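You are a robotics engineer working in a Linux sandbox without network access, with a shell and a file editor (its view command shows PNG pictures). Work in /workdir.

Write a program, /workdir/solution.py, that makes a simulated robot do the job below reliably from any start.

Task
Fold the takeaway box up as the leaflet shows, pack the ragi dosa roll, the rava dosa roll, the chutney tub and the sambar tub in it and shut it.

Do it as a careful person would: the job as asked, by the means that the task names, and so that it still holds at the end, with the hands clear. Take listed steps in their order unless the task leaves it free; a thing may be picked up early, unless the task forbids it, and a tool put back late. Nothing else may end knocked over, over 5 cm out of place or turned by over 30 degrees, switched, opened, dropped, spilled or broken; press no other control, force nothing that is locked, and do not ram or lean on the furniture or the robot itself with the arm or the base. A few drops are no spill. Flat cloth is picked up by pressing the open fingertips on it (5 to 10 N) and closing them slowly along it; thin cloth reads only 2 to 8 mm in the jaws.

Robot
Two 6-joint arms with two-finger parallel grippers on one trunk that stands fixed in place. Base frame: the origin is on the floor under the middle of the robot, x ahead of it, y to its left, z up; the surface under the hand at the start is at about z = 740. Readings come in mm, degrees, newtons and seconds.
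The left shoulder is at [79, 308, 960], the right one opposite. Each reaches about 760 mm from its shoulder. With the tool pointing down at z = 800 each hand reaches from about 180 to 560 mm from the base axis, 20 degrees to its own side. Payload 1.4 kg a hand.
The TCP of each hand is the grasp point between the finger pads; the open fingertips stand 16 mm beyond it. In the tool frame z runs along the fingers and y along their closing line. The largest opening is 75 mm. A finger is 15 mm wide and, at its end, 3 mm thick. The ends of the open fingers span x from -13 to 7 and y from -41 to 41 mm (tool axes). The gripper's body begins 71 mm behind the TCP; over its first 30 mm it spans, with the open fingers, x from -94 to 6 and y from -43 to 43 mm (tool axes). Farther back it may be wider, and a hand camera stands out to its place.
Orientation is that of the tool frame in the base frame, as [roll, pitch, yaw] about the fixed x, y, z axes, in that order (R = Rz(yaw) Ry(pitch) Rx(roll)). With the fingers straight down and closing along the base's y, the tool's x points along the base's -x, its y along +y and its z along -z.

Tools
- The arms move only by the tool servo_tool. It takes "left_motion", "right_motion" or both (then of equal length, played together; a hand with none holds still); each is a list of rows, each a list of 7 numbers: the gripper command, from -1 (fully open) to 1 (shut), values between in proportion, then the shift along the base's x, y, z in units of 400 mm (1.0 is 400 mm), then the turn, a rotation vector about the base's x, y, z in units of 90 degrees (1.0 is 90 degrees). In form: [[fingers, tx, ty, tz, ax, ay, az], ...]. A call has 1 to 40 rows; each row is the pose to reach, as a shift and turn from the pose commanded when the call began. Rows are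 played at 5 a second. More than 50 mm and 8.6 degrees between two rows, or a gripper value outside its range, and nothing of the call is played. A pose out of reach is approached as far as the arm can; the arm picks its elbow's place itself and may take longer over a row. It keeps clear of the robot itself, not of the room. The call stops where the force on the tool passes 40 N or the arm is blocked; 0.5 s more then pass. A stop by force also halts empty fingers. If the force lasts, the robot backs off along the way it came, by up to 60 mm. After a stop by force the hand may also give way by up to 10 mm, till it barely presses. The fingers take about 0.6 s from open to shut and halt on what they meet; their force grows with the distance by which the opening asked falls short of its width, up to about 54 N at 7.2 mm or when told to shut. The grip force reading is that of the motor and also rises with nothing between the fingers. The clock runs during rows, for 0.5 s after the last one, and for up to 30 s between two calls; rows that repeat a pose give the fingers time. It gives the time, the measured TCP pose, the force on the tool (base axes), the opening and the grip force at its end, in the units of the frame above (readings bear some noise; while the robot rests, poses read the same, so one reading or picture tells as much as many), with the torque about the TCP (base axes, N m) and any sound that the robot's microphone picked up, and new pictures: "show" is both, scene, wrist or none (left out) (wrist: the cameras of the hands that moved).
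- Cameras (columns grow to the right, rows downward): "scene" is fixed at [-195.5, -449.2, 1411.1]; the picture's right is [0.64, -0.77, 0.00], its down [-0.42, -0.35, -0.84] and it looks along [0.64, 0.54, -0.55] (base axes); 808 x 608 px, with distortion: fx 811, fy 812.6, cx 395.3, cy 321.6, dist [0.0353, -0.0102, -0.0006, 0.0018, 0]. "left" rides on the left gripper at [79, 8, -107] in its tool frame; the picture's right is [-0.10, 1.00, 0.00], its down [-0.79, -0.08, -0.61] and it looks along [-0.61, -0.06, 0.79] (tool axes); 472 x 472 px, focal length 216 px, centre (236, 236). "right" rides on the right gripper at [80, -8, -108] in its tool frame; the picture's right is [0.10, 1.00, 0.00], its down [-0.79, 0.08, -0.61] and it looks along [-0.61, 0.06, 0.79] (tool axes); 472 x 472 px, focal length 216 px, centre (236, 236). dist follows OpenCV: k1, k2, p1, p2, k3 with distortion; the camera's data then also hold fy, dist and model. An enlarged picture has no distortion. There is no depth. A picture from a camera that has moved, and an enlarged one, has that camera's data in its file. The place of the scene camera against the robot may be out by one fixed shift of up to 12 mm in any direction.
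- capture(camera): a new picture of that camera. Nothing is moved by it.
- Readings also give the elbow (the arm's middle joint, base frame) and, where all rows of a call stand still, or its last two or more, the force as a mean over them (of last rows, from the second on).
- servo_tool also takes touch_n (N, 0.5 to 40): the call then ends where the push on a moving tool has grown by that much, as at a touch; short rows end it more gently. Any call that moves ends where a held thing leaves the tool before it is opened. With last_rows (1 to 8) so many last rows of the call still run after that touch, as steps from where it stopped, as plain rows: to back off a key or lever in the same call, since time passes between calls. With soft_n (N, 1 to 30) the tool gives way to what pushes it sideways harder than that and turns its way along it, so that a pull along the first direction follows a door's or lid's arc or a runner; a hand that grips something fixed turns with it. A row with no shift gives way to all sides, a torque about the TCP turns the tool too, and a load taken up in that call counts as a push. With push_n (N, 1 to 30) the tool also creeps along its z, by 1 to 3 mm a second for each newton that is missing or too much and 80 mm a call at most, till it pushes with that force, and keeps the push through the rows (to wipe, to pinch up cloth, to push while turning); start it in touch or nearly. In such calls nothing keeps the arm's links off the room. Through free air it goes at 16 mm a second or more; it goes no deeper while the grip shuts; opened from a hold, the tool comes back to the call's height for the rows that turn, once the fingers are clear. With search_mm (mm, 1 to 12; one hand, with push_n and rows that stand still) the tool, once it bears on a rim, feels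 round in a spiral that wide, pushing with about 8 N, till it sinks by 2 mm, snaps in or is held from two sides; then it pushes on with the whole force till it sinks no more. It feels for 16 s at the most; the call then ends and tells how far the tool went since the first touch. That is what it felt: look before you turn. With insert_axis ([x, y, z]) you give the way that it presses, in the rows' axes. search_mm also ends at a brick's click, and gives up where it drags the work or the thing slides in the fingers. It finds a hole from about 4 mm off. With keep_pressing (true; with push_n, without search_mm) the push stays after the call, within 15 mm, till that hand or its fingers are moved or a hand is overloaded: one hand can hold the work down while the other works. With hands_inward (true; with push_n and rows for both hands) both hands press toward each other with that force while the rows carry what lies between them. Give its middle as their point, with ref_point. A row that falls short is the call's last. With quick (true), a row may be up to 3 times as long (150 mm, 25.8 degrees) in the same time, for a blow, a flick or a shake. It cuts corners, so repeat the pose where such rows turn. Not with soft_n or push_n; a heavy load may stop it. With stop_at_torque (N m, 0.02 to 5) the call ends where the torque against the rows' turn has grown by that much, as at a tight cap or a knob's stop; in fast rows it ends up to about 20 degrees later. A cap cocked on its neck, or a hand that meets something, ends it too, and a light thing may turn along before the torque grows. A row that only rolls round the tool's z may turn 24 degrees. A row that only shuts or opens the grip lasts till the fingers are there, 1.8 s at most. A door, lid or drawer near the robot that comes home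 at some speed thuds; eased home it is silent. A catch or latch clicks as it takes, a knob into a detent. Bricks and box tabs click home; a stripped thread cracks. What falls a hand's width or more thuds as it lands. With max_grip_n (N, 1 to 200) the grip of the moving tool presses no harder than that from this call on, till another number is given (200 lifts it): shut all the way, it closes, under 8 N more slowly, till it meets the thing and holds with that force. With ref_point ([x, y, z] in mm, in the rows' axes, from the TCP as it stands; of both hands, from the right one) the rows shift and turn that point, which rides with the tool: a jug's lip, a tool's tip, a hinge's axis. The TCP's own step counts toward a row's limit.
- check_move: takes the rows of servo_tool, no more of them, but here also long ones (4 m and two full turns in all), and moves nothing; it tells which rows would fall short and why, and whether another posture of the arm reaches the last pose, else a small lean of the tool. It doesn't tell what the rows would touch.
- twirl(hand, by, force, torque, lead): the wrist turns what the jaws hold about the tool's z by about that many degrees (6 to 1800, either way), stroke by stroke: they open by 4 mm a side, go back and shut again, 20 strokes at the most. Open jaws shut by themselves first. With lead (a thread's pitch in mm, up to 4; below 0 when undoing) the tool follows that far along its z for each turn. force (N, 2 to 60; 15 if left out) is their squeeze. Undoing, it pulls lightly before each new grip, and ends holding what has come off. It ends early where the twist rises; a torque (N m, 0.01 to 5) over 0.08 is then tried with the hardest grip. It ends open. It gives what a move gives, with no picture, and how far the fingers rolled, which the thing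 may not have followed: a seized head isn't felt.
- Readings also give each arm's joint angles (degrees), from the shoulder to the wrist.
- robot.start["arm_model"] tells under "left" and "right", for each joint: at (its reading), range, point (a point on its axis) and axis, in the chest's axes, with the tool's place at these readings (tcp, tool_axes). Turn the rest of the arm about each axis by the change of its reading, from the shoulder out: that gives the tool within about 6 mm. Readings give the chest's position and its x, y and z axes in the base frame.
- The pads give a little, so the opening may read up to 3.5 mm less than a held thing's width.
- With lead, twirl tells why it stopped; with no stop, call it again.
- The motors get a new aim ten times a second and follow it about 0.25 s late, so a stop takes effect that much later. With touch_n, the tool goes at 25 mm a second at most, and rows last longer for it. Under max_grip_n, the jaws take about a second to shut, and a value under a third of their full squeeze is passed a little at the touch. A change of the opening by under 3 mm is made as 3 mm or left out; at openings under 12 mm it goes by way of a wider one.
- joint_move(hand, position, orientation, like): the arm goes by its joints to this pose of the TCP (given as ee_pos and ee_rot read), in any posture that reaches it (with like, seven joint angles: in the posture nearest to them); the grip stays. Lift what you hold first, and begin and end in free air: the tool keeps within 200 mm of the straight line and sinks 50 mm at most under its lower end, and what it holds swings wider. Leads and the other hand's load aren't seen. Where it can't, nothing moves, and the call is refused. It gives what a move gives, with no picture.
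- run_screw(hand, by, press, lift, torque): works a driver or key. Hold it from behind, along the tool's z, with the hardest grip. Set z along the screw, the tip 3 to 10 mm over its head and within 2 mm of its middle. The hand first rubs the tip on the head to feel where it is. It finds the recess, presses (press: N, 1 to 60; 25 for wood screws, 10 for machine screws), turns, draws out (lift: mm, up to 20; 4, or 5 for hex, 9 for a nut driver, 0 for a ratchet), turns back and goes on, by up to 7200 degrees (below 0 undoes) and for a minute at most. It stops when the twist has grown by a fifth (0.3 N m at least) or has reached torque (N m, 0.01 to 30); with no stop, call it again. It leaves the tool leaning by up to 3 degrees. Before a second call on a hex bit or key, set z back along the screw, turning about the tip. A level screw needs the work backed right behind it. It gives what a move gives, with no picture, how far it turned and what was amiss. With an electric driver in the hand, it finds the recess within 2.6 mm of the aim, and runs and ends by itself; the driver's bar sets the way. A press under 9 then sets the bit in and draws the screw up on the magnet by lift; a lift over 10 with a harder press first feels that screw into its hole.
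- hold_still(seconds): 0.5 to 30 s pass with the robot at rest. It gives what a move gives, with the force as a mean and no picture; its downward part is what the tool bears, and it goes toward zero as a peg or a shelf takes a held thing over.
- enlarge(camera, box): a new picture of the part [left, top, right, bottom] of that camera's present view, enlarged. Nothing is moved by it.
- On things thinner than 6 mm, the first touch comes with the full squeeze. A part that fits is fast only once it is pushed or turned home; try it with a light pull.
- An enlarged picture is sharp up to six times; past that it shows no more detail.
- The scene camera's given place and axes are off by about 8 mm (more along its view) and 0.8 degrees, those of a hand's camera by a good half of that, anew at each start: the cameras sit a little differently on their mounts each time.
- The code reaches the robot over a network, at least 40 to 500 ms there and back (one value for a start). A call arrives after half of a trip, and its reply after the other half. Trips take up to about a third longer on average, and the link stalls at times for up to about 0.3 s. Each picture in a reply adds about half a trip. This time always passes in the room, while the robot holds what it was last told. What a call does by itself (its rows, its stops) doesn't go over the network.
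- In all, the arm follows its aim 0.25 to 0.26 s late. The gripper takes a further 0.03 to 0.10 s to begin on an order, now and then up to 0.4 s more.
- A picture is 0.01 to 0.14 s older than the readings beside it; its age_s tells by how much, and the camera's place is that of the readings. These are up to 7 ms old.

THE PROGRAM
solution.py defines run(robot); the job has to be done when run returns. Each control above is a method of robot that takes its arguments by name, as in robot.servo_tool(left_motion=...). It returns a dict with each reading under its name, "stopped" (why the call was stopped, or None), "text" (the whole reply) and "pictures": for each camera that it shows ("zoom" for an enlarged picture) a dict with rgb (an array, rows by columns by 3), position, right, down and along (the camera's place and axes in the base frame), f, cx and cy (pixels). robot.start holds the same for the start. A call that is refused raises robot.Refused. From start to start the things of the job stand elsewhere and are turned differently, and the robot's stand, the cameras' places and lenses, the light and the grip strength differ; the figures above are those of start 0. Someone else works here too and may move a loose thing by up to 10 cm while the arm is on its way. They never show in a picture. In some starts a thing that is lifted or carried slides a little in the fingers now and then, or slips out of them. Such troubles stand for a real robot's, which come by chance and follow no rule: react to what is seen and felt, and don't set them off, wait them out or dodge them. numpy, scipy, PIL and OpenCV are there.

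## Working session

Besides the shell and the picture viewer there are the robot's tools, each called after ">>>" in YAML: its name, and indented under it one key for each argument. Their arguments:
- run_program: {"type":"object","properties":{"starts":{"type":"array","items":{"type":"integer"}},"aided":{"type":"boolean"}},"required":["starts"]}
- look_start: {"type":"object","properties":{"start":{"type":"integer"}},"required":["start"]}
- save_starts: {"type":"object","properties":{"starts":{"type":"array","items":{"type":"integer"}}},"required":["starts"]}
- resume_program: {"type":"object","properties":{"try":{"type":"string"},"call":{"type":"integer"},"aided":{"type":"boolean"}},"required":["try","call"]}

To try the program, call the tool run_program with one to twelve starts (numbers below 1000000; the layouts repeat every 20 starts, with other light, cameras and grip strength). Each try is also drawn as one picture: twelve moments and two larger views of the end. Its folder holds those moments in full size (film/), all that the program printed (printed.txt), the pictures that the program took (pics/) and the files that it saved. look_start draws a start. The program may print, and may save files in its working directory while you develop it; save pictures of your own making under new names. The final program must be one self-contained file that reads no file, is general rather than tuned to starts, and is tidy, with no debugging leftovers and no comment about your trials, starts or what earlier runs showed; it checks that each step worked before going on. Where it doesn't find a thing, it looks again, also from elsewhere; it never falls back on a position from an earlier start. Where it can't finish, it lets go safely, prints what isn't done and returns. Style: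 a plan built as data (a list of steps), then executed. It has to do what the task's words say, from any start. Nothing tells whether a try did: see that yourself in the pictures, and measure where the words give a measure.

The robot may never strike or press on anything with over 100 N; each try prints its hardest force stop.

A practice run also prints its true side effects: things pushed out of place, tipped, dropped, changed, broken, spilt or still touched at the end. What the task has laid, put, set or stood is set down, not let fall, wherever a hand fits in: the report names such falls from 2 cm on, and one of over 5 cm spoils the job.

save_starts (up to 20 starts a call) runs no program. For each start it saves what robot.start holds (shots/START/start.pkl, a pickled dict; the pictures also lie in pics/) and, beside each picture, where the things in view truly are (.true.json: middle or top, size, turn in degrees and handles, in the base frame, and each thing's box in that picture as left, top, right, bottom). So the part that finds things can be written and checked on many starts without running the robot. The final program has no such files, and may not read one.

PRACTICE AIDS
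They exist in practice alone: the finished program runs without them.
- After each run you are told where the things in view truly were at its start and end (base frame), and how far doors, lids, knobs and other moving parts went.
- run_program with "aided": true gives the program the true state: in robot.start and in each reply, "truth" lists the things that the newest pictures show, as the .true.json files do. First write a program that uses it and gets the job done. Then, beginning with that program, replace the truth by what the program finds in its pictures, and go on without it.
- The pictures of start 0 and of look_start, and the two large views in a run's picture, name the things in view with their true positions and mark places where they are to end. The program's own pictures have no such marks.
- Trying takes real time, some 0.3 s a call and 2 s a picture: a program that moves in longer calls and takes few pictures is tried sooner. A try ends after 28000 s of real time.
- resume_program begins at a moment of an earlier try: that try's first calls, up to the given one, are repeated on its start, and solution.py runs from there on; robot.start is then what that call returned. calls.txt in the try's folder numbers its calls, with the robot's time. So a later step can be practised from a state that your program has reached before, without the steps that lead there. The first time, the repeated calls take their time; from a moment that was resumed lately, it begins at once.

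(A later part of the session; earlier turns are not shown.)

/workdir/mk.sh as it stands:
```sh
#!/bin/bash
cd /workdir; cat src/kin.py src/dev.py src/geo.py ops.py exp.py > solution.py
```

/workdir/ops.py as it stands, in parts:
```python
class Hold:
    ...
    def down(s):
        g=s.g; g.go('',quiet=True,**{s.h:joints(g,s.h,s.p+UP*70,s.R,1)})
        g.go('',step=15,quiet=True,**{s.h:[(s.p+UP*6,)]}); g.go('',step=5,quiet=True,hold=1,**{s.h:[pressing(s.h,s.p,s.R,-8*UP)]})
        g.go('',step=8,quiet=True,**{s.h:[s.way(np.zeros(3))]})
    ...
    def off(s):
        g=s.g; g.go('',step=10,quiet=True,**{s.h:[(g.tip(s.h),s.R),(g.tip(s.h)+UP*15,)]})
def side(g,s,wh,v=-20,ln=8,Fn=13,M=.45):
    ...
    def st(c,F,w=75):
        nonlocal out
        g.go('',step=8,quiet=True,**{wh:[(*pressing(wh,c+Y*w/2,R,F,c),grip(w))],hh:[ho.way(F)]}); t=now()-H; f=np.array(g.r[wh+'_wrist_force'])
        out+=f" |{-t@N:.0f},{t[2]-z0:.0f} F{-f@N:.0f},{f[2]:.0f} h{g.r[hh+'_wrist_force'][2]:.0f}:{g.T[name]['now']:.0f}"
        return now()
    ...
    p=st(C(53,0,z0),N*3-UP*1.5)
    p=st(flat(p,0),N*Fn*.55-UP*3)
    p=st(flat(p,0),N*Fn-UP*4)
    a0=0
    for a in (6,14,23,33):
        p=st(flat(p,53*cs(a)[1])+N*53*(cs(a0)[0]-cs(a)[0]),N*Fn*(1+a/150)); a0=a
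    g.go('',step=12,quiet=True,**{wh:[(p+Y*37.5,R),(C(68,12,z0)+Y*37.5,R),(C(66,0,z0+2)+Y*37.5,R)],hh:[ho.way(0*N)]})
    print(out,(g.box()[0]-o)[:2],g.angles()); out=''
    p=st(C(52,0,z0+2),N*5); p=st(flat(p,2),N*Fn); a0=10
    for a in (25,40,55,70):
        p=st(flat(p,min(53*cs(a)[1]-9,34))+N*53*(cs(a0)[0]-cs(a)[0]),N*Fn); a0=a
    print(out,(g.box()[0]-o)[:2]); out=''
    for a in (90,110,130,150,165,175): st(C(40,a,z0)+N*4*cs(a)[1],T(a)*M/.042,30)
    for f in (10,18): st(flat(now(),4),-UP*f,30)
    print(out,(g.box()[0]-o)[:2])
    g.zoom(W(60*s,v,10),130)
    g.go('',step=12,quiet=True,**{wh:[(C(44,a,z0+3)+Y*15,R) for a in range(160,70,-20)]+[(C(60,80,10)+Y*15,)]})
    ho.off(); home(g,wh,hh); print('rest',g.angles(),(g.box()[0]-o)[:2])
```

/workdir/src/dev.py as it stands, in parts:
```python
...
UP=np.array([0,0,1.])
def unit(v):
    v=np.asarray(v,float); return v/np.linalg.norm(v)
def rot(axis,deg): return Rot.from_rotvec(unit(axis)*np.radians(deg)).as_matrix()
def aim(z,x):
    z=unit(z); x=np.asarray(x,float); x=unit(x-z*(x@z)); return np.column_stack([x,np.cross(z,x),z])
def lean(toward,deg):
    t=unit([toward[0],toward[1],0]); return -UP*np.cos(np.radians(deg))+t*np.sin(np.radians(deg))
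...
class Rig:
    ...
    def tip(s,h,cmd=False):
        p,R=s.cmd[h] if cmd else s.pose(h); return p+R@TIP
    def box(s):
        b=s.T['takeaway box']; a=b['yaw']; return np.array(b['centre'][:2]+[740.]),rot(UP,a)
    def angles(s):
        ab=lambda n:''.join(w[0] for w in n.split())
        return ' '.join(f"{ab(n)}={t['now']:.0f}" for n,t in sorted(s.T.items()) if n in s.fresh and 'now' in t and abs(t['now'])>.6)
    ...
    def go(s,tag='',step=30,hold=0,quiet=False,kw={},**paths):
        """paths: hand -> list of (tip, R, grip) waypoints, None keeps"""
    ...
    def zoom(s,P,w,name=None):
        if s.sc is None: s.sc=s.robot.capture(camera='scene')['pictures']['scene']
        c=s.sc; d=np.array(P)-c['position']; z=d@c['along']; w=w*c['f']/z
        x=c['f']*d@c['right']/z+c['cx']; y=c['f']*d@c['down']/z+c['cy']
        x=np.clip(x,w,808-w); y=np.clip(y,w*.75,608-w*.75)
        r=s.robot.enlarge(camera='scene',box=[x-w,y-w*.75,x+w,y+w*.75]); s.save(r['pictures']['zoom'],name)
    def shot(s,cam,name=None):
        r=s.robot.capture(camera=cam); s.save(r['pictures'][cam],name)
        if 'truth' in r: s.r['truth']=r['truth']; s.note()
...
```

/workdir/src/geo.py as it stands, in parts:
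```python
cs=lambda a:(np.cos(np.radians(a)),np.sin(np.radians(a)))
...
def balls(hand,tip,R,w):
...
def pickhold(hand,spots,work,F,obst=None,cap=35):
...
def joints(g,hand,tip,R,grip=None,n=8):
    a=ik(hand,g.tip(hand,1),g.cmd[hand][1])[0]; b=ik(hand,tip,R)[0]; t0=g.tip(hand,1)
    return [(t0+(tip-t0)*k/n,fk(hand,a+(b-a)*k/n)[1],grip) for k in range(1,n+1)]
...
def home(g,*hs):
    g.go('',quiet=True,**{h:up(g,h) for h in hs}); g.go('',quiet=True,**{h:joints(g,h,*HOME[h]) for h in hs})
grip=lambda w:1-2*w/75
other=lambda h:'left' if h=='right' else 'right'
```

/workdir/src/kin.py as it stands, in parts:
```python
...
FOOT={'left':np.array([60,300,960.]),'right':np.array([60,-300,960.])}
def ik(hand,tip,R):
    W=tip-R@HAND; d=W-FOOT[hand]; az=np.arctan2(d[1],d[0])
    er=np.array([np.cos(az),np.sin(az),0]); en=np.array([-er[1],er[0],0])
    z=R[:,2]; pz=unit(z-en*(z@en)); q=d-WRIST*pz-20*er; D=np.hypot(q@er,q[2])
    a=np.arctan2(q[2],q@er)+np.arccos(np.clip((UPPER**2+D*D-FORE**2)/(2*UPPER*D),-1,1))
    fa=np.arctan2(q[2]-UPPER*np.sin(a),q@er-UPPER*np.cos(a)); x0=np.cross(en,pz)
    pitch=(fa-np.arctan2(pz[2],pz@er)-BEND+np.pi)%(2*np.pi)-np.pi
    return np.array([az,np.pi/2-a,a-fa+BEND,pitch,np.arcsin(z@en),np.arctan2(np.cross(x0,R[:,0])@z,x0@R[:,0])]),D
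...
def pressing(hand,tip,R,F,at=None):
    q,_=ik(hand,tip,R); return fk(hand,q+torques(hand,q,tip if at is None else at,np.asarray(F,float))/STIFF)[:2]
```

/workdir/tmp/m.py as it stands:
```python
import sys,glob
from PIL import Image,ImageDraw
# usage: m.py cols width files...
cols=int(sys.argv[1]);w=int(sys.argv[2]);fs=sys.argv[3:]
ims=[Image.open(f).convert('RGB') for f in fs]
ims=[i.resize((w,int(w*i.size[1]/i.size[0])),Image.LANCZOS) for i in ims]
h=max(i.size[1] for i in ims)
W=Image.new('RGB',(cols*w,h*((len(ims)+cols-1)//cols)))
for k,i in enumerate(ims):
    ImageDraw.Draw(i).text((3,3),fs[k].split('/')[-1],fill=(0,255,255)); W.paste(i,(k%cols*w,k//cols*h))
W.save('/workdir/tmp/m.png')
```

>>> run_program:
  starts: [5]
  aided: true

```text
start 5: the program ran to its end; ended at 144 s after 73 calls; force stops 0; side effects: none; picture: runs/021_start5/film.png
truly, at the start (base frame, mm): takeaway box middle [407.0, 28.0, 741.0], turned 161.0 degrees; ragi dosa roll middle [550.0, -489.0, 756.0], turned -71.0 degrees; takeaway box inside top [406.0, 26.0, 743.0], turned 161.0 degrees; rava dosa roll middle [568.0, -547.0, 756.0], turned -74.0 degrees; chutney tub middle [325.0, 354.0, 754.0], turned 168.0 degrees; sambar tub middle [636.0, 238.0, 754.0], turned 30.0 degrees; takeaway box lid middle [328.0, -200.0, 741.0], turned to 0.0 degrees (shut 90.0, open 0.0); takeaway box lid flap middle [290.0, -308.0, 741.0], turned to 0.0 degrees (shut 90.0, open 0.0); takeaway box left lid wing middle [428.0, -239.0, 741.0], turned to 0.0 degrees (shut 90.0, open 0.0); takeaway box right lid wing middle [224.0, -168.0, 741.0], turned to 0.0 degrees (shut 90.0, open 0.0); takeaway box back wall middle [366.0, -89.0, 741.0], turned to -0.0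 degrees (shut 90.0, open 0.0); takeaway box left back ear middle [478.0, -127.0, 742.0], turned to 0.0 degrees (shut 90.0, open 0.0); takeaway box right back ear middle [255.0, -50.0, 742.0], turned to 0.0 degrees (shut 90.0, open 0.0); takeaway box right front ear middle [335.0, 182.0, 741.0], turned to 0.0 degrees (shut 90.0, open 0.0); takeaway box left side middle [518.0, -11.0, 741.0], turned to -0.0 degrees (shut 90.0, open 0.0); takeaway box right side middle [295.0, 66.0, 741.0], turned to -0.0 degrees (shut 90.0, open 0.0)
truly, at the end (base frame, mm): takeaway box middle [421.0, 26.0, 741.0], turned 163.0 degrees; ragi dosa roll middle [550.0, -489.0, 756.0], turned -71.0 degrees; takeaway box inside top [421.0, 24.0, 743.0], turned 163.0 degrees; rava dosa roll middle [568.0, -547.0, 756.0], turned -74.0 degrees; chutney tub middle [325.0, 354.0, 754.0], turned 168.0 degrees; sambar tub middle [636.0, 238.0, 754.0], turned 30.0 degrees; takeaway box lid flap middle [319.0, -314.0, 741.0], turned to 0.0 degrees (shut 90.0, open 0.0); takeaway box right front ear middle [357.0, 173.0, 765.0], turned to -1.0 degrees (shut 90.0, open 0.0); takeaway box inner wall middle [474.0, 200.0, 742.0], turned to -0.0 degrees (shut 90.0, open 0.0); takeaway box lid middle [352.0, -206.0, 742.0], turned to -0.0 degrees (shut 90.0, open 0.0); takeaway box wall top middle [465.0, 172.0, 742.0], turned to -0.0 degrees (shut 90.0, open 0.0); takeaway box front wall middle [457.0, 144.0, 742.0], turned to 0.0 degrees (shut 90.0, open 0.0); takeaway box left lid wing middle [454.0, -240.0, 742.0], turned to 0.0 degrees (shut 90.0, open 0.0); takeaway box right lid wing middle [247.0, -178.0, 742.0], turned to 0.0 degrees (shut 90.0, open 0.0); takeaway box right side middle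 [322.0, 55.0, 765.0], turned to 63.8 degrees (shut 90.0, open 0.0); takeaway box back wall middle [386.0, -93.0, 742.0], turned to 0.0 degrees (shut 90.0, open 0.0)
truly, parts that move: takeaway box lid turns from 90 (shut) to 0 (open) degrees: 0 at the start, -0.1 to 0 on the way, -0 at the end; takeaway box lid flap turns from 90 (shut) to 0 (open) degrees: 0 at the start, 0 to 0 on the way, 0 at the end; takeaway box left lid wing turns from 90 (shut) to 0 (open) degrees: 0 at the start, 0 to 0 on the way, 0 at the end; takeaway box right lid wing turns from 90 (shut) to 0 (open) degrees: 0 at the start, 0 to 0 on the way, 0 at the end; takeaway box back wall turns from 90 (shut) to 0 (open) degrees: -0 at the start, -0 to 0.1 on the way, 0 at the end; takeaway box left back ear turns from 90 (shut) to 0 (open) degrees: 0 at the start, 0 to 1.1 on the way, 1 at the end; takeaway box right back ear turns from 90 (shut) to 0 (open) degrees: 0 at the start, -1.2 to 0 on the way, -1 at the end; takeaway box right front ear turns from 90 (shut) to 0 (open) degrees: 0 at the start, -1.2 to 0 on the way, -1 at the end
work margin 28
hold right (5, 30, 120, 180, 26)
z0=0.7 |51,1 F6,3 h21:0 |50,1 F9,3 h22:0 |48,2 F4,3 h23:0 |47,7 F5,-3 h24:5 |46,14 F5,-6 h24:13 |43,22 F12,-3 h24:22 |39,31 F14,-1 h24:33 [0. 0.] rs=11
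 |49,4 F9,2 h23:12 |46,6 F14,-2 h22:13 |43,16 F10,-3 h23:25 |35,28 F12,-2 h24:40 |5,40 F6,-0 h24:80 |-39,41 F10,2 h24:135 [0. 0.]
 |-49,51 F-6,-3 h24:69 |-58,46 F2,0 h23:69 |-60,34 F4,1 h23:69 |-54,19 F4,0 h23:69 |-44,6 F0,0 h24:69 |-42,3 F-1,12 h23:69 |-42,3 F4,11 h22:69 |-41,2 F1,18 h22:69 [-2.  1.]
rest rfe=-1 [-3.  1.]
work margin -16
hold left (4, 30, 330, 60, 35)
  !!  87  right(row 14: joint 4 at its end (1 is at the shoulder); short by
  !!  101  right(row 4: the arm would meet the other arm; short by 7.0 mm an
  !!  102  right(row 1: the arm would meet the other arm; short by 6.0 mm an
  !!  103  right(row 1: the arm would meet the other arm; short by 7.0 mm an
  !!  105  right(row 2: the arm would meet the other arm; short by 3.0 mm an
z0=6.0 |36,-8 F1,-4 h20:0 |1,-6 F4,-2 h20:0 |-50,-3 F6,4 h20:0 |-77,2 F21,3 h20:0 |-79,6 F31,2 h19:0 |-78,6 F28,2 h20:0 |-78,7 F28,3 h20:0 [2. 1.] lbe=1 rbe=-1 rfe=-1 rs=64
  !!  108  right(row 13: joint 4 at its end (1 is at the shoulder); short by
  !!  113  right(row 5: the arm would meet the other arm; short by 4.0 mm an
  !!  114  right(row 1: the arm would meet the other arm; short by 6.0 mm an
  !!  115  right(row 1: the arm would meet the other arm; short by 8.0 mm an
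  !!  116  right(row 1: the arm would meet the other arm; short by 7.0 mm an
 |-46,2 F5,-4 h21:0 |-74,9 F21,11 h23:0 |-74,16 F28,7 h21:0 |-74,16 F29,8 h21:0 |-74,16 F29,7 h21:0 |-74,16 F29,7 h22:0 [5. 1.]
  !!  119  right(row 9: joint 4 at its end (1 is at the shoulder); short by 
 |-102,41 F4,-1 h15:0 |-53,38 F3,-1 h16:0 |-64,28 F5,-0 h18:0 |-61,16 F5,-0 h22:0 |-55,5 F-1,1 h23:0 |-50,-2 F0,1 h23:0 |-53,-2 F4,-0 h23:0 |-53,-4 F-2,7 h24:0 [15. -2.]
  !!  133  right(row 10: joint 4 at its end (1 is at the shoulder); short by
  !!  136  right(row 1: joint 4 at its end (1 is at the shoulder); short by 
rest rfe=-1 rs=64 [17. -3.]
```

```bash
cd /workdir
cat > tmp/feas.py <<'E'
exec(open('src/kin.py').read()); exec(open('src/dev.py').read()); exec(open('src/geo.py').read())
for d in range(200,560,40):
    print(d,[int(np.degrees(ik('right',np.array([60+d-44,-300,z]),aim(-UP,[-1,0,0]))[0][3])) for z in (742,790,840,900)],end=' ')
print()
def sidem(o,yaw,s,wh):
    B=rot(UP,yaw); U,V=B[:,0],B[:,1]; N=-s*U; best=(-99,)
    for v in (-60,0,60):
      H=o+B@[91.6*s,v,0]; C=lambda r,a:H-N*r*cs(a)[0]+UP*r*cs(a)[1]
      for c in (1,-1):
        for tl in (0,):
          R=rot(N,tl)@aim(lean(N,8),c*V); Y=R[:,1]*np.sign(R[:,1]@N)
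          m=min(balls(wh,*pressing(wh,C(r,a)+Y*w/2,R,F),w)[2] for r,a,w,F in ((64,0,75,0*N),(45,0,75,N*13),(45,40,75,N*15),(38,90,30,N*8),(42,175,30,-UP*8)))
          m=min(m,balls(wh,C(64,0)+Y*37+UP*25,R,75)[2])
          best=max(best,(m,v))
    return best[0]
for yaw in (135,150,165,180):
  for y in (-80,0,80,160,240):
    print(yaw,y,' | '.join(f"{x}: "+' '.join(f"{sidem(np.array([x,y,740.]),yaw,s,h):3.0f}" for s in (1,-1) for h in ('left','right')) for x in (300,340,380,420)))
E
python3 tmp/feas.py
```

```text
200 [15, 31, 46, 62] 240 [18, 32, 45, 60] 280 [22, 34, 46, 60] 320 [27, 37, 48, 62] 360 [32, 41, 51, 64] 400 [38, 46, 56, 68] 440 [45, 53, 62, 74] 480 [53, 61, 70, 84] 520 [66, 75, 91, 97] 
135 -80 300: -21 -10 -61  77 | 340:  19  30 -89  78 | 380:  59  39 -99  65 | 420:  73  68 -99  51
135 0 300: -21 -10  -6  71 | 340:  19  -9 -33  76 | 380:  59  28 -61  62 | 420:  93  25 -89  40
135 80 300: -21 -35  30  46 | 340:  19 -26  19  67 | 380:  59 -15  -6  40 | 420:  99  -3 -33   6
135 160 300: -21 -43  46  40 | 340:  19 -48  41  23 | 380:  59 -60  31  -6 | 420:  99 -75  18 -38
135 240 300: -21 -61  58  -7 | 340:  19 -70  53 -32 | 380:  59 -78  42 -60 | 420:  99 -86  29 -88
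150 -80 300: -35 -26 -32  73 | 340:   0  14 -61  61 | 380:  28  54 -93  48 | 420:  60  64 -99  29
150 0 300: -35 -26  16  69 | 340:   0  14 -15  56 | 380:  40  24 -49  39 | 420:  60  43 -84   3
150 80 300: -35 -35  33  58 | 340:   0 -16  19  34 | 380:  40  -5 -10   1 | 420:  77  34 -44 -33
150 160 300: -35 -47  46  12 | 340:   0 -35  35 -16 | 380:  40 -21  22 -46 | 420:  75 -35  -6 -78
150 240 300: -35 -79  57 -47 | 340:   0 -86  48 -73 | 380:  40 -97  37 -99 | 420:  80 -99  24 -99
165 -80 300: -40 -40   1  59 | 340: -26 -11 -25  46 | 380:   2  28 -58  31 | 420:  42  68 -92   1
165 0 300: -40 -40  21  51 | 340: -11 -11  16  36 | 380:   7  28 -19   6 | 420:  42  52 -55 -24
165 80 300: -40 -40  40  28 | 340: -11 -12  29  -3 | 380:  28  13  11 -35 | 420:  43  37 -27 -42
165 160 300: -40 -45  49 -26 | 340: -11 -29  37 -55 | 380:  28  -2  23 -63 | 420:  54  -0  -7 -57
165 240 300: -40 -49  55 -86 | 340: -11 -46  44 -82 | 380:  28 -56  31 -75 | 420:  60 -69  14 -94
180 -80 300: -49 -49  -5  47 | 340: -35 -35 -22  34 | 380:  -4  -4 -17  22 | 420:  36  36 -52   4
180 0 300: -49 -49  35  35 | 340: -35 -35  13  13 | 380:  -4  -4   1   1 | 420:  36  36 -19 -19
180 80 300: -49 -49  47  -5 | 340: -35 -35  34 -22 | 380:  -4  -4  22 -17 | 420:  36  36   4 -52
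180 160 300: -49 -49  54 -44 | 340: -35 -35  43 -37 | 380:  -4  -4  32 -61 | 420:  36   5  15 -93
180 240 300: -49 -49  56 -56 | 340: -35 -35  46 -83 | 380:  -4 -17  33 -99 | 420:  36 -31  15 -99
```

```bash
cd /workdir && python3 - <<'E'
s=open('ops.py').read()
a=s.index("    p=st(C(52,0,z0+2),N*5)"); b=s.index("    for f in (10,18)")
s=s[:a]+'''    p=st(C(52,0,z0+2),N*5); p=st(flat(p,2),N*Fn); a0=10
    for a in (25,40):
        p=st(flat(p,53*cs(a)[1]-10)+N*53*(cs(a0)[0]-cs(a)[0]),N*Fn); a0=a
    for x,z,F in ((22,26,N*11),(5,28,N*10),(-12,28,N*9-UP*3)): st(H-N*x+UP*(z+z0),F,50)
    print(out,(g.box()[0]-o)[:2]); out=''
    for a in (130,150,165,175): st(C(36,a,z0)+N*4*cs(a)[1],T(a)*9,30)
'''+s[b:]
s+='''
def drag(g,goal,yaw,vs=(-40,200),f=8):
    o,B=g.box(); y0=g.T['takeaway box']['yaw']; dy=(yaw-y0+180)%360-180; goal=np.array([*goal,740.])
    P=[o+B@[0,v,3] for v in vs]; hs=('left','right') if P[0][1]>P[1][1] else ('right','left')
    at=lambda k,v:o+(goal-o)*k+rot(UP,y0+dy*k)@[0,v,3]
    Rs={h:max((aim(lean(p-FOOT[h],ln),[*cs(ca),0]) for ca in range(0,360,30) for ln in (0,15)),key=lambda R:min(balls(h,at(k,v)+UP*z,R,0)[2] for k in (0,1) for z in (0,40))) for h,v,p in zip(hs,vs,P)}
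    g.go('',quiet=True,**{h:joints(g,h,p+UP*40,Rs[h],1) for h,p in zip(hs,P)})
    g.go('',quiet=True,step=10,hold=1,**{h:[(p+UP*3,),pressing(h,p,Rs[h],-f*UP)] for h,p in zip(hs,P)})
    z={h:UP*(g.tip(h)[2]-743) for h in hs}; n=max(2,int(max(np.linalg.norm(at(1,v)-at(0,v)) for v in vs)/12))
    g.go('',quiet=True,step=12,hold=2,**{h:[pressing(h,at(k/n,v)+z[h],Rs[h],-f*UP+.5*f*unit(at(k/n,v)-at(k/n-.01,v))) for k in range(1,n+1)] for h,v in zip(hs,vs)})
    g.go('',quiet=True,step=10,**{h:[(g.tip(h),Rs[h]),(g.tip(h)+UP*20,)] for h in hs})
    home(g,*hs); print('dragged',g.box()[0][:2],g.T['takeaway box']['yaw'])
'''
open('ops.py','w').write(s)
E
cat > exp.py <<'E'
def run(robot):
    g=Rig(robot); home(g,'left','right')
    drag(g,(380,0),148)
    side(g,1,'left',-30)
    side(g,-1,'right',v=50)
    g.zoom(g.box()[0],250)
E
./mk.sh
```

```text
(no output)
```

>>> run_program:
  starts: [5]
  aided: true

```text
start 5: the program ran to its end; ended at 149 s after 75 calls; force stops 0; side effects: none; picture: runs/022_start5/film.png
truly, at the start (base frame, mm): takeaway box middle [407.0, 28.0, 741.0], turned 161.0 degrees; ragi dosa roll middle [550.0, -489.0, 756.0], turned -71.0 degrees; takeaway box inside top [406.0, 26.0, 743.0], turned 161.0 degrees; rava dosa roll middle [568.0, -547.0, 756.0], turned -74.0 degrees; chutney tub middle [325.0, 354.0, 754.0], turned 168.0 degrees; sambar tub middle [636.0, 238.0, 754.0], turned 30.0 degrees; takeaway box lid middle [328.0, -200.0, 741.0], turned to 0.0 degrees (shut 90.0, open 0.0); takeaway box lid flap middle [290.0, -308.0, 741.0], turned to 0.0 degrees (shut 90.0, open 0.0); takeaway box left lid wing middle [428.0, -239.0, 741.0], turned to 0.0 degrees (shut 90.0, open 0.0); takeaway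 box right lid wing middle [224.0, -168.0, 741.0], turned to 0.0 degrees (shut 90.0, open 0.0); takeaway box back wall middle [366.0, -89.0, 741.0], turned to -0.0 degrees (shut 90.0, open 0.0); takeaway box left back ear middle [478.0, -127.0, 742.0], turned to 0.0 degrees (shut 90.0, open 0.0); takeaway box right back ear middle [255.0, -50.0, 742.0], turned to 0.0 degrees (shut 90.0, open 0.0); takeaway box right front ear middle [335.0, 182.0, 741.0], turned to 0.0 degrees (shut 90.0, open 0.0); takeaway box left side middle [518.0, -11.0, 741.0], turned to -0.0 degrees (shut 90.0, open 0.0); takeaway box right side middle [295.0, 66.0, 741.0], turned to -0.0 degrees (shut 90.0, open 0.0)
truly, at the end (base frame, mm): takeaway box middle [387.0, 11.0, 742.0], turned 155.0 degrees; ragi dosa roll middle [550.0, -489.0, 756.0], turned -71.0 degrees; takeaway box inside top [386.0, 9.0, 743.0], turned 155.0 degrees; rava dosa roll middle [568.0, -547.0, 756.0], turned -74.0 degrees; chutney tub middle [325.0, 354.0, 754.0], turned 168.0 degrees; sambar tub middle [636.0, 238.0, 754.0], turned 30.0 degrees; takeaway box left lid wing middle [379.0, -257.0, 742.0], turned to 0.3 degrees (shut 90.0, open 0.0); takeaway box lid flap middle [234.0, -310.0, 742.0], turned to 0.1 degrees (shut 90.0, open 0.0); takeaway box lid middle [283.0, -207.0, 742.0], turned to -0.1 degrees (shut 90.0, open 0.0); takeaway box right front ear middle [332.0, 163.0, 765.0], turned to -43.3 degrees (shut 90.0, open 0.0); takeaway box left back ear middle [424.0, -142.0, 767.0], turned to -10.4 degrees (shut 90.0, open 0.0); takeaway box inner wall middle [465.0, 176.0, 742.0], turned to -0.0 degrees (shut 90.0, open 0.0); takeaway box wall top middle [452.0, 149.0, 742.0], turned to -0.0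 degrees (shut 90.0, open 0.0); takeaway box right lid wing middle [184.0, -164.0, 742.0], turned to 0.6 degrees (shut 90.0, open 0.0); takeaway box back wall middle [334.0, -101.0, 742.0], turned to 0.1 degrees (shut 90.0, open 0.0); takeaway box front wall middle [440.0, 122.0, 742.0], turned to 0.0 degrees (shut 90.0, open 0.0)
truly, parts that move: takeaway box lid turns from 90 (shut) to 0 (open) degrees: 0 at the start, -0.1 to 0 on the way, -0.1 at the end; takeaway box lid flap turns from 90 (shut) to 0 (open) degrees: 0 at the start, 0 to 0.1 on the way, 0.1 at the end; takeaway box left lid wing turns from 90 (shut) to 0 (open) degrees: 0 at the start, 0 to 0.3 on the way, 0.3 at the end; takeaway box right lid wing turns from 90 (shut) to 0 (open) degrees: 0 at the start, 0 to 0.6 on the way, 0.6 at the end; takeaway box back wall turns from 90 (shut) to 0 (open) degrees: -0 at the start, -0 to 0.2 on the way, 0.1 at the end; takeaway box left back ear turns from 90 (shut) to 0 (open) degrees: 0 at the start, -25.2 to 0.2 on the way, -10.4 at the end; takeaway box right back ear turns from 90 (shut) to 0 (open) degrees: 0 at the start, -78.9 to 0 on the way, -43.3 at the end; takeaway box right front ear turns from 90 (shut) to 0 (open) degrees: 0 at the start, -78.9 to 0 on the way, -43.3 at the end
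dragged [387.  10.] 155.0
work margin 30
hold right (2, 30, 120, 180, 35)
z0=-0.0 |54,1 F5,6 h22:0 |48,1 F3,-1 h22:0 |46,1 F13,2 h22:0 |45,7 F13,-2 h22:6 |44,14 F13,-4 h25:13 |41,23 F13,-5 h25:23 |36,32 F6,1 h25:35 [0. 0.] rs=13
 |47,4 F8,3 h23:13 |43,5 F15,1 h23:14 |41,14 F12,-1 h23:24 |33,26 F12,1 h25:40 |29,28 F9,6 h24:48 |-0,33 F10,5 h23:85 |-19,29 F13,2 h24:122 [0. 0.]
 |-28,28 F5,4 h23:135 |-30,23 F7,20 h23:143 |-31,16 F4,30 h24:151 |-32,10 F5,29 h22:161 |-30,9 F2,29 h22:161 |-28,7 F0,32 h23:162 [0. 0.]
rest rfe=-43 [-1.  0.]
work margin 14
hold left (4, 30, 330, 90, 35)
z0=-0.4 |55,1 F8,3 h24:0 |47,-0 F5,6 h24:0 |42,-1 F9,7 h23:0 |42,2 F15,-2 h23:1 |41,9 F10,-2 h25:9 |39,16 F15,-4 h24:16 |34,28 F17,-0 h22:31 [1. 0.] ls=11 rbe=-43 rfe=-43 rs=84
 |44,1 F7,-0 h25:11 |41,1 F15,1 h24:12 |37,11 F15,0 h23:23 |30,23 F14,3 h24:38 |21,28 F8,3 h25:55 |-4,27 F12,1 h24:83 |-16,26 F9,2 h24:107 [1. 0.]
 |-27,23 F7,1 h25:133 |-29,19 F4,12 h26:137 |-29,16 F4,20 h26:142 |-28,12 F1,24 h24:145 |-21,10 F-1,20 h23:145 |-21,8 F-2,28 h24:145 [1. 0.]
rest lbe=-10 rfe=-43 [1. 1.]
```

```bash
cd /workdir
python3 tmp/m.py 2 700 runs/022_start5/v0*.png; tail -5 runs/022_start5/calls.txt
```

```text
71 140.2 s servo_tool
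72 142.5 s servo_tool
73 144.2 s servo_tool
74 148.3 s servo_tool
75 148.6 s enlarge
```

View /workdir/tmp/m.png

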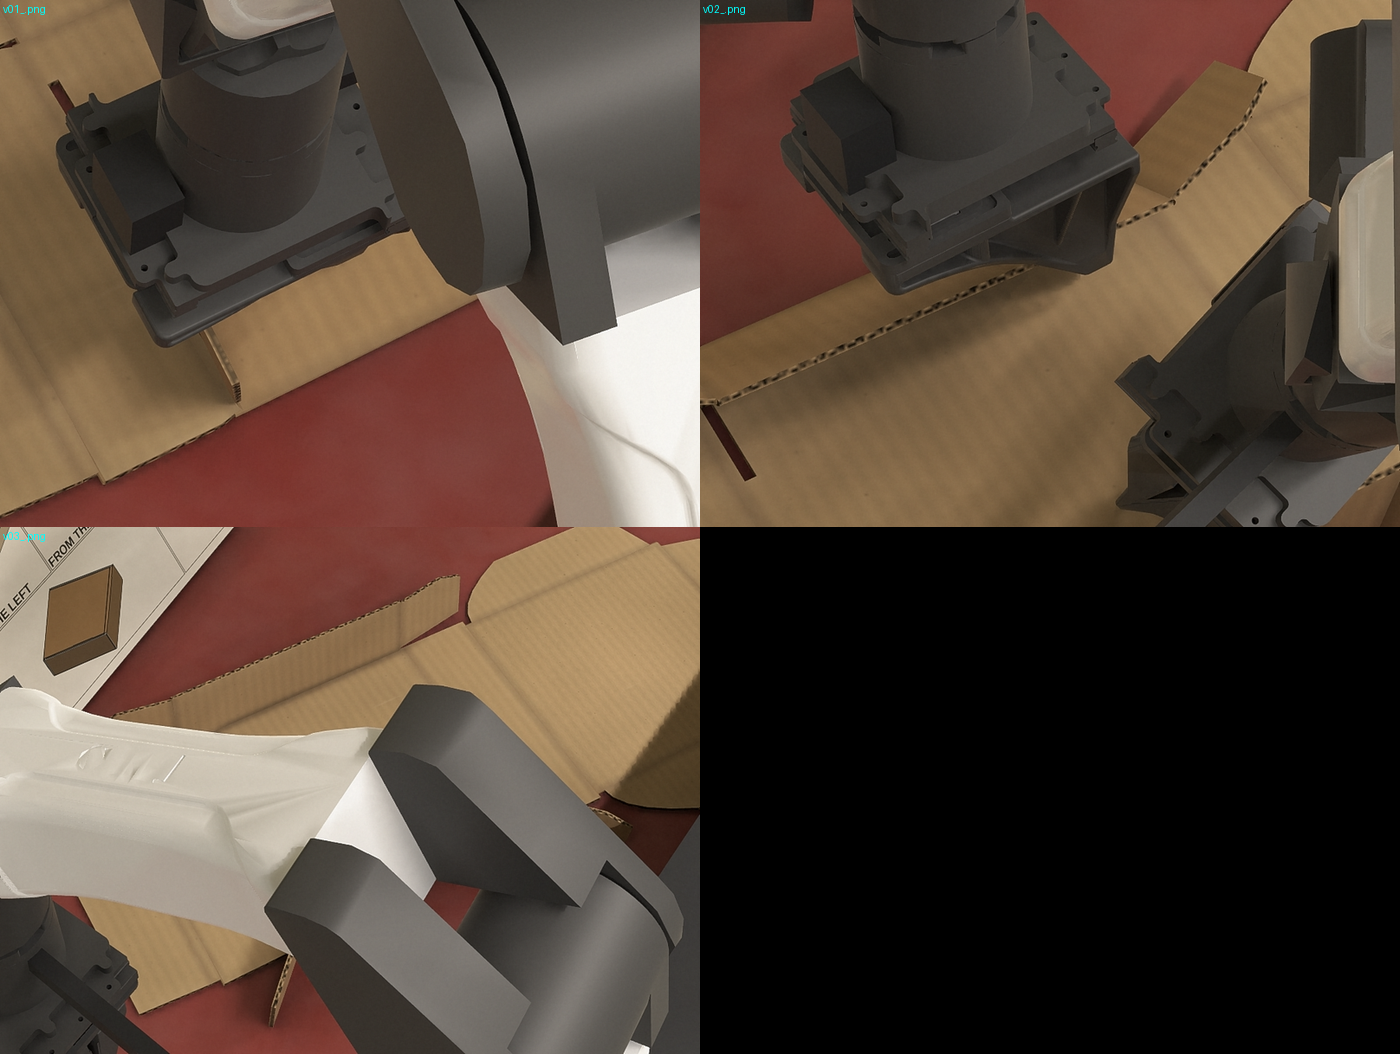

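```bash
cd /workdir && cat >> ops.py <<'E'
def wallballs(g):
    o,B=g.box(); return np.array([o+B@[s*96,v,45] for s in (1,-1) for v in range(-90,91,15)]),np.full(26,10.)
def ear(g,s,t,wh,e0=None,z=22,r=42):
    hh=other(wh); o,B=g.box(); U,V=B[:,0],B[:,1]; W=lambda u,v,z:o+B@np.array([u,v,z],float)
    sd='right' if s>0 else 'left'; name=sd+(' back' if t>0 else ' front')+' ear'
    a=g.T[sd+' side']['now']; e0=g.T[name]['now'] if e0 is None else e0
    H=W(s*(91.6+30/np.tan(np.radians(a))),t*93.2,z); N=-s*U; E=t*V
    D=lambda e:E*cs(e)[0]+N*cs(e)[1]; T=lambda e:D(e+90)
    best=(-1e9,)
    for c in (1,-1):
        R=aim(-UP,-c*E); back=7 if c>0 else 22
        ways=[]
        for e,w,f in [(e,0,3*(e>e0)) for e in range(int(e0)-22,40,20)]+[(50,20,3),(70,60,3),(90,75,4),(110,75,4),(130,75,4),(150,60,4)]:
            p=H+D(e)*r-T(e)*(3+1.5*abs(T(e)@N))+E*back*max(0,-T(e)@E)-N*w/2
            ways.append((*pressing(wh,p,R,T(e)*f),w))
        pin=H-E*(r+(4 if c>0 else 0))+N*1.5
        ways+=[(pin,R,30),(pin,R,0)]
        work=[balls(wh,*w) for w in ways]; m=min(b[2] for b in work+[balls(wh,ways[0][0]+UP*45,R,0),balls(wh,pin+UP*45,R,20)])
        if m>best[0]: best=(m,R,ways,work,c)
    m,R,ways,work,c=best; print(name,'margin',round(m),c)
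    ho=Hold(g,hh,*pickhold(hh,[W(a*s,b*t,2) for a,b in ((0,-20),(-25,-20),(0,-50),(-30,-50),(-45,-60))],work,-15*UP,wallballs(g)),15); ho.down()
    g.go('',quiet=True,**{wh:joints(g,wh,ways[0][0]+UP*50,R,1)+[(ways[0][0],R)]}); out=''
    for p,Rw,w in ways[1:]:
        g.go('',quiet=True,step=12,hold=2*(w==0 and p is ways[-1][0]),**{wh:[(p,Rw,grip(w))]}); out+=f" {g.T[name]['now']:.0f}/{g.T[sd+' side']['now']:.0f}"
    print(out,'w',g.r[wh+'_width']); g.zoom(H,110)
    p=ways[-1][0]
    g.go('',quiet=True,step=12,hold=2,**{wh:[(p,R,grip(22)),(p+UP*50,)]})
    ho.off(); home(g,wh,hh); print('rest',g.angles(),(g.box()[0]-o)[:2])
E
cat > exp.py <<'E'
def run(robot):
    g=Rig(robot); home(g,'left','right'); g.shot('scene'); g.shot('left'); g.shot('right'); print(g.T.keys())
    for n,a in (('right side',84),('left side',74)): g.T.setdefault(n,{'now':a})
    ear(g,1,-1,'left',-43)
    ear(g,-1,-1,'left',-10)
    ear(g,1,1,'right',-43)
    ear(g,-1,1,'right',-10)
    g.zoom(g.box()[0],250)
E
./mk.sh
```

```text
(no output)
```

>>> resume_program:
  try: "022_start5"
  call: 74
  aided: true

```text
start 5: the program ran to its end; ended at 336 s after 97 calls; force stops 0; side effects: none; picture: runs/023_start5/film.png
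truly, at the start (base frame, mm): takeaway box middle [407.0, 28.0, 741.0], turned 161.0 degrees; ragi dosa roll middle [550.0, -489.0, 756.0], turned -71.0 degrees; takeaway box inside top [406.0, 26.0, 743.0], turned 161.0 degrees; rava dosa roll middle [568.0, -547.0, 756.0], turned -74.0 degrees; chutney tub middle [325.0, 354.0, 754.0], turned 168.0 degrees; sambar tub middle [636.0, 238.0, 754.0], turned 30.0 degrees; takeaway box lid middle [328.0, -200.0, 741.0], turned to 0.0 degrees (shut 90.0, open 0.0); takeaway box lid flap middle [290.0, -308.0, 741.0], turned to 0.0 degrees (shut 90.0, open 0.0); takeaway box left lid wing middle [428.0, -239.0, 741.0], turned to 0.0 degrees (shut 90.0, open 0.0); takeaway box right lid wing middle [224.0, -168.0, 741.0], turned to 0.0 degrees (shut 90.0, open 0.0); takeaway box back wall middle [366.0, -89.0, 741.0], turned to -0.0 degrees (shut 90.0, open 0.0); takeaway box left back ear middle [478.0, -127.0, 742.0], turned to 0.0 degrees (shut 90.0, open 0.0); takeaway box right back ear middle [255.0, -50.0, 742.0], turned to 0.0 degrees (shut 90.0, open 0.0); takeaway box right front ear middle [335.0, 182.0, 741.0], turned to 0.0 degrees (shut 90.0, open 0.0); takeaway box left side middle [518.0, -11.0, 741.0], turned to -0.0 degrees (shut 90.0, open 0.0); takeaway box right side middle [295.0, 66.0, 741.0], turned to -0.0 degrees (shut 90.0, open 0.0)
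truly, at the end (base frame, mm): takeaway box middle [401.0, -8.0, 741.0], turned 155.0 degrees; ragi dosa roll middle [550.0, -489.0, 756.0], turned -71.0 degrees; takeaway box inside top [400.0, -9.0, 743.0], turned 155.0 degrees; rava dosa roll middle [568.0, -547.0, 756.0], turned -74.0 degrees; chutney tub middle [325.0, 354.0, 754.0], turned 168.0 degrees; sambar tub middle [636.0, 238.0, 754.0], turned 30.0 degrees; takeaway box lid flap middle [251.0, -329.0, 742.0], turned to 0.1 degrees (shut 90.0, open 0.0); takeaway box left lid wing middle [395.0, -275.0, 742.0], turned to 0.3 degrees (shut 90.0, open 0.0); takeaway box lid middle [299.0, -226.0, 741.0], turned to -0.0 degrees (shut 90.0, open 0.0); takeaway box right front ear middle [368.0, 143.0, 768.0], turned to -7.5 degrees (shut 90.0, open 0.0); takeaway box left back ear middle [439.0, -161.0, 767.0], turned to 1.1 degrees (shut 90.0, open 0.0); takeaway box right lid wing middle [199.0, -184.0, 742.0], turned to 0.5 degrees (shut 90.0, open 0.0); takeaway box back wall middle [349.0, -119.0, 741.0], turned to 0.0 degrees (shut 90.0, open 0.0); takeaway box inner wall middle [478.0, 158.0, 743.0], turned to 0.8 degrees (shut 90.0, open 0.0); takeaway box right back ear middle [265.0, -79.0, 768.0], turned to -6.6 degrees (shut 90.0, open 0.0); takeaway box wall top middle [465.0, 131.0, 742.0], turned to 0.3 degrees (shut 90.0, open 0.0)
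truly, parts that move: takeaway box lid turns from 90 (shut) to 0 (open) degrees: 0 at the start, -0.1 to 3 on the way, -0 at the end; takeaway box lid flap turns from 90 (shut) to 0 (open) degrees: 0 at the start, 0 to 0.1 on the way, 0.1 at the end; takeaway box left lid wing turns from 90 (shut) to 0 (open) degrees: 0 at the start, 0 to 0.4 on the way, 0.3 at the end; takeaway box right lid wing turns from 90 (shut) to 0 (open) degrees: 0 at the start, 0 to 0.6 on the way, 0.5 at the end; takeaway box back wall turns from 90 (shut) to 0 (open) degrees: -0 at the start, -3.8 to 0.7 on the way, 0 at the end; takeaway box left back ear turns from 90 (shut) to 0 (open) degrees: 0 at the start, -25.2 to 7.4 on the way, 1.1 at the end; takeaway box right back ear turns from 90 (shut) to 0 (open) degrees: 0 at the start, -78.9 to 0 on the way, -6.6 at the end; takeaway box right front ear turns from 90 (shut) to 0 (open) degrees: 0 at the start, -78.9 to 6.3 on the way, -7.5 at the end
dict_keys(['takeaway box', 'ragi dosa roll', 'inside', 'rava dosa roll', 'chutney tub', 'sambar tub', 'left lid wing', 'lid flap', 'lid', 'right front ear', 'left back ear', 'inner wall', 'wall top', 'right lid wing', 'back wall', 'front wall'])
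right front ear margin 48 -1
hold right (2, 30, 90, 210, 35)
 -34/83 -8/88 0/98 6/105 6/109 6/117 6/122 3/126 1/124 -7/115 -7/106 -7/107 -7/94 w 0.0
rest iw=1 lbe=-10 rfe=-7 [ 4. -2.]
left front ear margin -7 1
hold right (0, 30, 30, 240, 35)
  !!  219  left (row 16: joint 4 at its end (1 is at the shoulder); short by
 -10/85 -10/85 -10/85 -10/85 -17/75 -8/62 -4/47 -2/30 -2/32 -6/55 -6/55 w 0.0
  !!  243  left (row 3: joint 4 at its end (1 is at the shoulder); short by 
rest iw=1 lbe=-6 rfe=-7 [ 6. -6.]
right back ear margin -11 -1
hold left (4, 30, 240, 240, 35)
 -43/94 -43/95 -43/103 -43/107 -43/118 -43/122 -43/126 -43/134 -43/136 -43/130 -43/111 -43/107 -43/95 w 0.0
rest iw=1 lbe=-7 rbe=-7 rfe=-7 [  8. -12.]
left back ear margin 23 -1
hold left (0, 30, 270, 210, 35)
 -6/60 -2/84 -0/97 7/106 7/108 7/111 7/104 1/98 1/87 1/89 1/74 w 0.0
rest fw=1 iw=1 lbe=1 rfe=-8 [-4.  1.]
```

```bash
cd /workdir
python3 - <<'E'
s=open('ops.py').read()
s=s.replace("for a in (130,150,165,175): st(","for a in (130,148): st(").replace("    for f in (10,18): st(flat(now(),4),-UP*f,30)\n","").replace("    g.zoom(W(60*s,v,10),130)\n","")
s=s.replace("for a in range(160,70,-20)]","for a in range(130,60,-20)]")
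s=s[:s.index('def ear(')]+'''def ear(g,s,t,e0=0,z=27,r=40,goal=160,a=70):
    o,B=g.box(); U,V=B[:,0],B[:,1]; W=lambda u,v,z:o+B@np.array([u,v,z],float)
    sd='right' if s>0 else 'left'; name=sd+(' back' if t>0 else ' front')+' ear'
    H=W(s*92.6,t*93.2,z); N=-s*U; E=t*V; out=-N*38/np.tan(np.radians(a))
    D=lambda e:E*cs(e)[0]+N*cs(e)[1]
    opts=[]
    for wh in ('left','right'):
      for c in (1,-1):
        Re=lambda e:aim(-UP,c*D(e)); rr=r+4*c
        m=min(balls(wh,H+out+D(e0)*rr+UP*h,Re(e0),40)[2] for h in (0,40)); ways=[]
        for e in range(e0,goal+1,10):
            b=balls(wh,H+D(e)*rr,Re(e),3)
            if b[2]<4: break
            ways.append((H+D(e)*rr,Re(e),1)); m=min(m,b[2]+10)
        if len(ways)>8: opts.append((min(m,20)+len(ways)*3+5*(np.sign((FOOT[wh]-o)@V)==t),m,wh,c,ways))
    _,m,wh,c,ways=max(opts,key=lambda x:x[0]); hh=other(wh); print(name,wh,c,'margin',round(m),'to',e0+10*len(ways)-10)
    p0,R0,_=ways[0]; work=[balls(wh,p,R,3) for p,R,_ in ways[::2]]+[balls(wh,p0+out,R0,40)]
    ho=Hold(g,hh,*pickhold(hh,[W(a*s,b*t,2) for a,b in ((0,-20),(-25,-20),(0,-50),(-30,-50),(-45,-60),(-40,30),(-40,70))],work,-15*UP,wallballs(g)),15); ho.down()
    g.go('',quiet=True,**{wh:joints(g,wh,p0+out+UP*45,R0,grip(40))+[(p0+out,R0)]})
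    g.go('',quiet=True,hold=3,**{wh:[(p0+out*.5,R0,1)]}); out=f"w{g.r[wh+'_width']:.0f}"
    for i in range(0,len(ways),4):
        g.go('',quiet=True,step=12,**{wh:ways[i:i+4]}); out+=f" {g.T[name]['now']:.0f}/{g.T.get(sd+' side',{}).get('now',0):.0f}"
    print(out,'w',g.r[wh+'_width']); g.zoom(H,110)
    g.go('',quiet=True,**{wh:ways[:8:-1]}); p,R,_=ways[9] if len(ways)>9 else ways[-1]
    g.go('',quiet=True,step=12,hold=2,**{wh:[(p,R,grip(35)),(p+UP*5,),(p+UP*50,)]})
    ho.off(); home(g,wh,hh); print('rest',g.angles(),(g.box()[0]-o)[:2])
'''
s=s.replace("vs=(-40,200),f=8","vs=(-30,220),f=8").replace(".5*f*unit",".7*f*unit").replace("joints(g,h,p+UP*40,Rs[h],1)","joints(g,h,p+UP*80,Rs[h],1)")
open('ops.py','w').write(s)
E
cat > exp.py <<'E'
def run(robot):
    g=Rig(robot); home(g,'left','right')
    drag(g,(380,0),145)
    side(g,1,'left',-30)
    side(g,-1,'right',v=50)
    drag(g,(375,20),178)
    ear(g,1,-1); ear(g,-1,-1); ear(g,1,1); ear(g,-1,1)
    g.zoom(g.box()[0],250)
E
./mk.sh
```

```text
(no output)
```

>>> run_program:
  starts: [5]
  aided: true

```text
start 5: the program ran to its end; ended at 327 s after 137 calls; force stops 0; side effects: none; picture: runs/024_start5/film.png
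truly, at the start (base frame, mm): takeaway box middle [407.0, 28.0, 741.0], turned 161.0 degrees; ragi dosa roll middle [550.0, -489.0, 756.0], turned -71.0 degrees; takeaway box inside top [406.0, 26.0, 743.0], turned 161.0 degrees; rava dosa roll middle [568.0, -547.0, 756.0], turned -74.0 degrees; chutney tub middle [325.0, 354.0, 754.0], turned 168.0 degrees; sambar tub middle [636.0, 238.0, 754.0], turned 30.0 degrees; takeaway box lid middle [328.0, -200.0, 741.0], turned to 0.0 degrees (shut 90.0, open 0.0); takeaway box lid flap middle [290.0, -308.0, 741.0], turned to 0.0 degrees (shut 90.0, open 0.0); takeaway box left lid wing middle [428.0, -239.0, 741.0], turned to 0.0 degrees (shut 90.0, open 0.0); takeaway box right lid wing middle [224.0, -168.0, 741.0], turned to 0.0 degrees (shut 90.0, open 0.0); takeaway box back wall middle [366.0, -89.0, 741.0], turned to -0.0 degrees (shut 90.0, open 0.0); takeaway box left back ear middle [478.0, -127.0, 742.0], turned to 0.0 degrees (shut 90.0, open 0.0); takeaway box right back ear middle [255.0, -50.0, 742.0], turned to 0.0 degrees (shut 90.0, open 0.0); takeaway box right front ear middle [335.0, 182.0, 741.0], turned to 0.0 degrees (shut 90.0, open 0.0); takeaway box left side middle [518.0, -11.0, 741.0], turned to -0.0 degrees (shut 90.0, open 0.0); takeaway box right side middle [295.0, 66.0, 741.0], turned to -0.0 degrees (shut 90.0, open 0.0)
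truly, at the end (base frame, mm): takeaway box middle [391.0, 23.0, 741.0], turned 160.0 degrees; ragi dosa roll middle [550.0, -489.0, 756.0], turned -71.0 degrees; takeaway box inside top [390.0, 22.0, 743.0], turned 160.0 degrees; rava dosa roll middle [568.0, -547.0, 756.0], turned -74.0 degrees; chutney tub middle [325.0, 354.0, 754.0], turned 168.0 degrees; sambar tub middle [636.0, 238.0, 754.0], turned 30.0 degrees; takeaway box lid flap middle [269.0, -310.0, 742.0], turned to 0.3 degrees (shut 90.0, open 0.0); takeaway box left lid wing middle [408.0, -244.0, 742.0], turned to 0.2 degrees (shut 90.0, open 0.0); takeaway box lid middle [308.0, -203.0, 742.0], turned to -0.0 degrees (shut 90.0, open 0.0); takeaway box right front ear middle [357.0, 137.0, 775.0], turned to 86.5 degrees (shut 90.0, open 0.0); takeaway box inner wall middle [454.0, 194.0, 742.0], turned to -0.0 degrees (shut 90.0, open 0.0); takeaway box wall top middle [444.0, 167.0, 742.0], turned to -0.0 degrees (shut 90.0, open 0.0); takeaway box right lid wing middle [205.0, -169.0, 742.0], turned to 0.4 degrees (shut 90.0, open 0.0); takeaway box front wall middle [433.0, 139.0, 742.0], turned to 0.3 degrees (shut 90.0, open 0.0); takeaway box left back ear middle [423.0, -94.0, 775.0], turned to 79.3 degrees (shut 90.0, open 0.0); takeaway box back wall middle [348.0, -93.0, 742.0], turned to 0.0 degrees (shut 90.0, open 0.0)
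truly, parts that move: takeaway box lid turns from 90 (shut) to 0 (open) degrees: 0 at the start, -0.3 to 0 on the way, -0 at the end; takeaway box lid flap turns from 90 (shut) to 0 (open) degrees: 0 at the start, 0 to 0.3 on the way, 0.3 at the end; takeaway box left lid wing turns from 90 (shut) to 0 (open) degrees: 0 at the start, 0 to 0.3 on the way, 0.2 at the end; takeaway box right lid wing turns from 90 (shut) to 0 (open) degrees: 0 at the start, 0 to 0.5 on the way, 0.4 at the end; takeaway box back wall turns from 90 (shut) to 0 (open) degrees: -0 at the start, -0.3 to 0.3 on the way, 0 at the end; takeaway box left back ear turns from 90 (shut) to 0 (open) degrees: 0 at the start, -4.1 to 146.7 on the way, 79.3 at the end; takeaway box right back ear turns from 90 (shut) to 0 (open) degrees: 0 at the start, -19.4 to 91.7 on the way, 49.2 at the end; takeaway box right front ear turns from 90 (shut) to 0 (open) degrees: 0 at the start, -19.4 to 159.3 on the way, 86.5 at the end
dragged [385.   7.] 153.0
work margin 31
hold right (2, 30, 120, 180, 35)
z0=0.1 |51,1 F0,4 h21:0 |49,1 F8,3 h21:0 |46,1 F11,2 h22:0 |45,7 F14,-4 h25:6 |44,14 F13,-4 h23:13 |41,23 F14,-3 h24:23 |36,32 F13,-0 h24:35 [0. 0.] rs=13
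 |47,3 F8,2 h23:13 |44,6 F15,-1 h23:15 |41,14 F10,-1 h23:24 |34,26 F12,1 h24:40 |31,29 F14,5 h24:46 |7,32 F12,2 h24:76 |-18,29 F9,2 h23:120 [0. 0.]
 |-29,29 F4,7 h23:136 |-31,23 F6,19 h23:144 [0. 0.]
rest rfe=-8 [-2.  1.]
work margin 22
hold left (4, 30, 330, 90, 35)
z0=-0.4 |55,1 F8,1 h25:0 |46,-0 F0,5 h24:0 |43,-1 F14,7 h21:0 |42,3 F16,-2 h21:2 |41,9 F14,-2 h23:9 |39,17 F18,-2 h22:18 |34,28 F19,1 h20:32 [1. 0.] ls=11 rbe=-8 rfe=-8 rs=77
 |44,2 F7,-1 h25:12 |40,2 F7,3 h23:13 |37,12 F11,1 h20:24 |30,24 F13,1 h20:40 |11,29 F2,2 h22:66 |-3,27 F11,0 h22:82 |-17,25 F8,3 h22:111 [1. 0.]
 |-26,23 F8,2 h25:132 |-28,20 F6,10 h24:137 [1. 0.]
rest lbe=-1 rfe=-8 [1. 0.]
dragged [380.  16.] 159.0
right front ear left -1 margin 65 to 160
hold right (2, 30, 60, 150, 35)
w2 29/90 69/90 109/90 149/90 159/90 w 2.2
rest lbe=-1 rfe=87 [1. 3.]
left front ear left 1 margin 16 to 160
hold right (2, 30, 60, 120, 35)
w2 30/89 70/90 110/90 143/88 145/87 w 2.9
rest lbe=-1 rfe=87 [0. 7.]
right back ear right 1 margin 10 to 90
hold left (0, 15, 270, 150, 35)
w2 32/91 72/92 92/92 w 2.2
rest lbe=-1 rfe=87 [-1.  0.]
left back ear right 1 margin 30 to 150
hold left (0, 30, 270, 210, 35)
w2 27/91 67/92 106/92 147/91 w 2.2
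rest lbe=79 rfe=86 [11. -3.]
```

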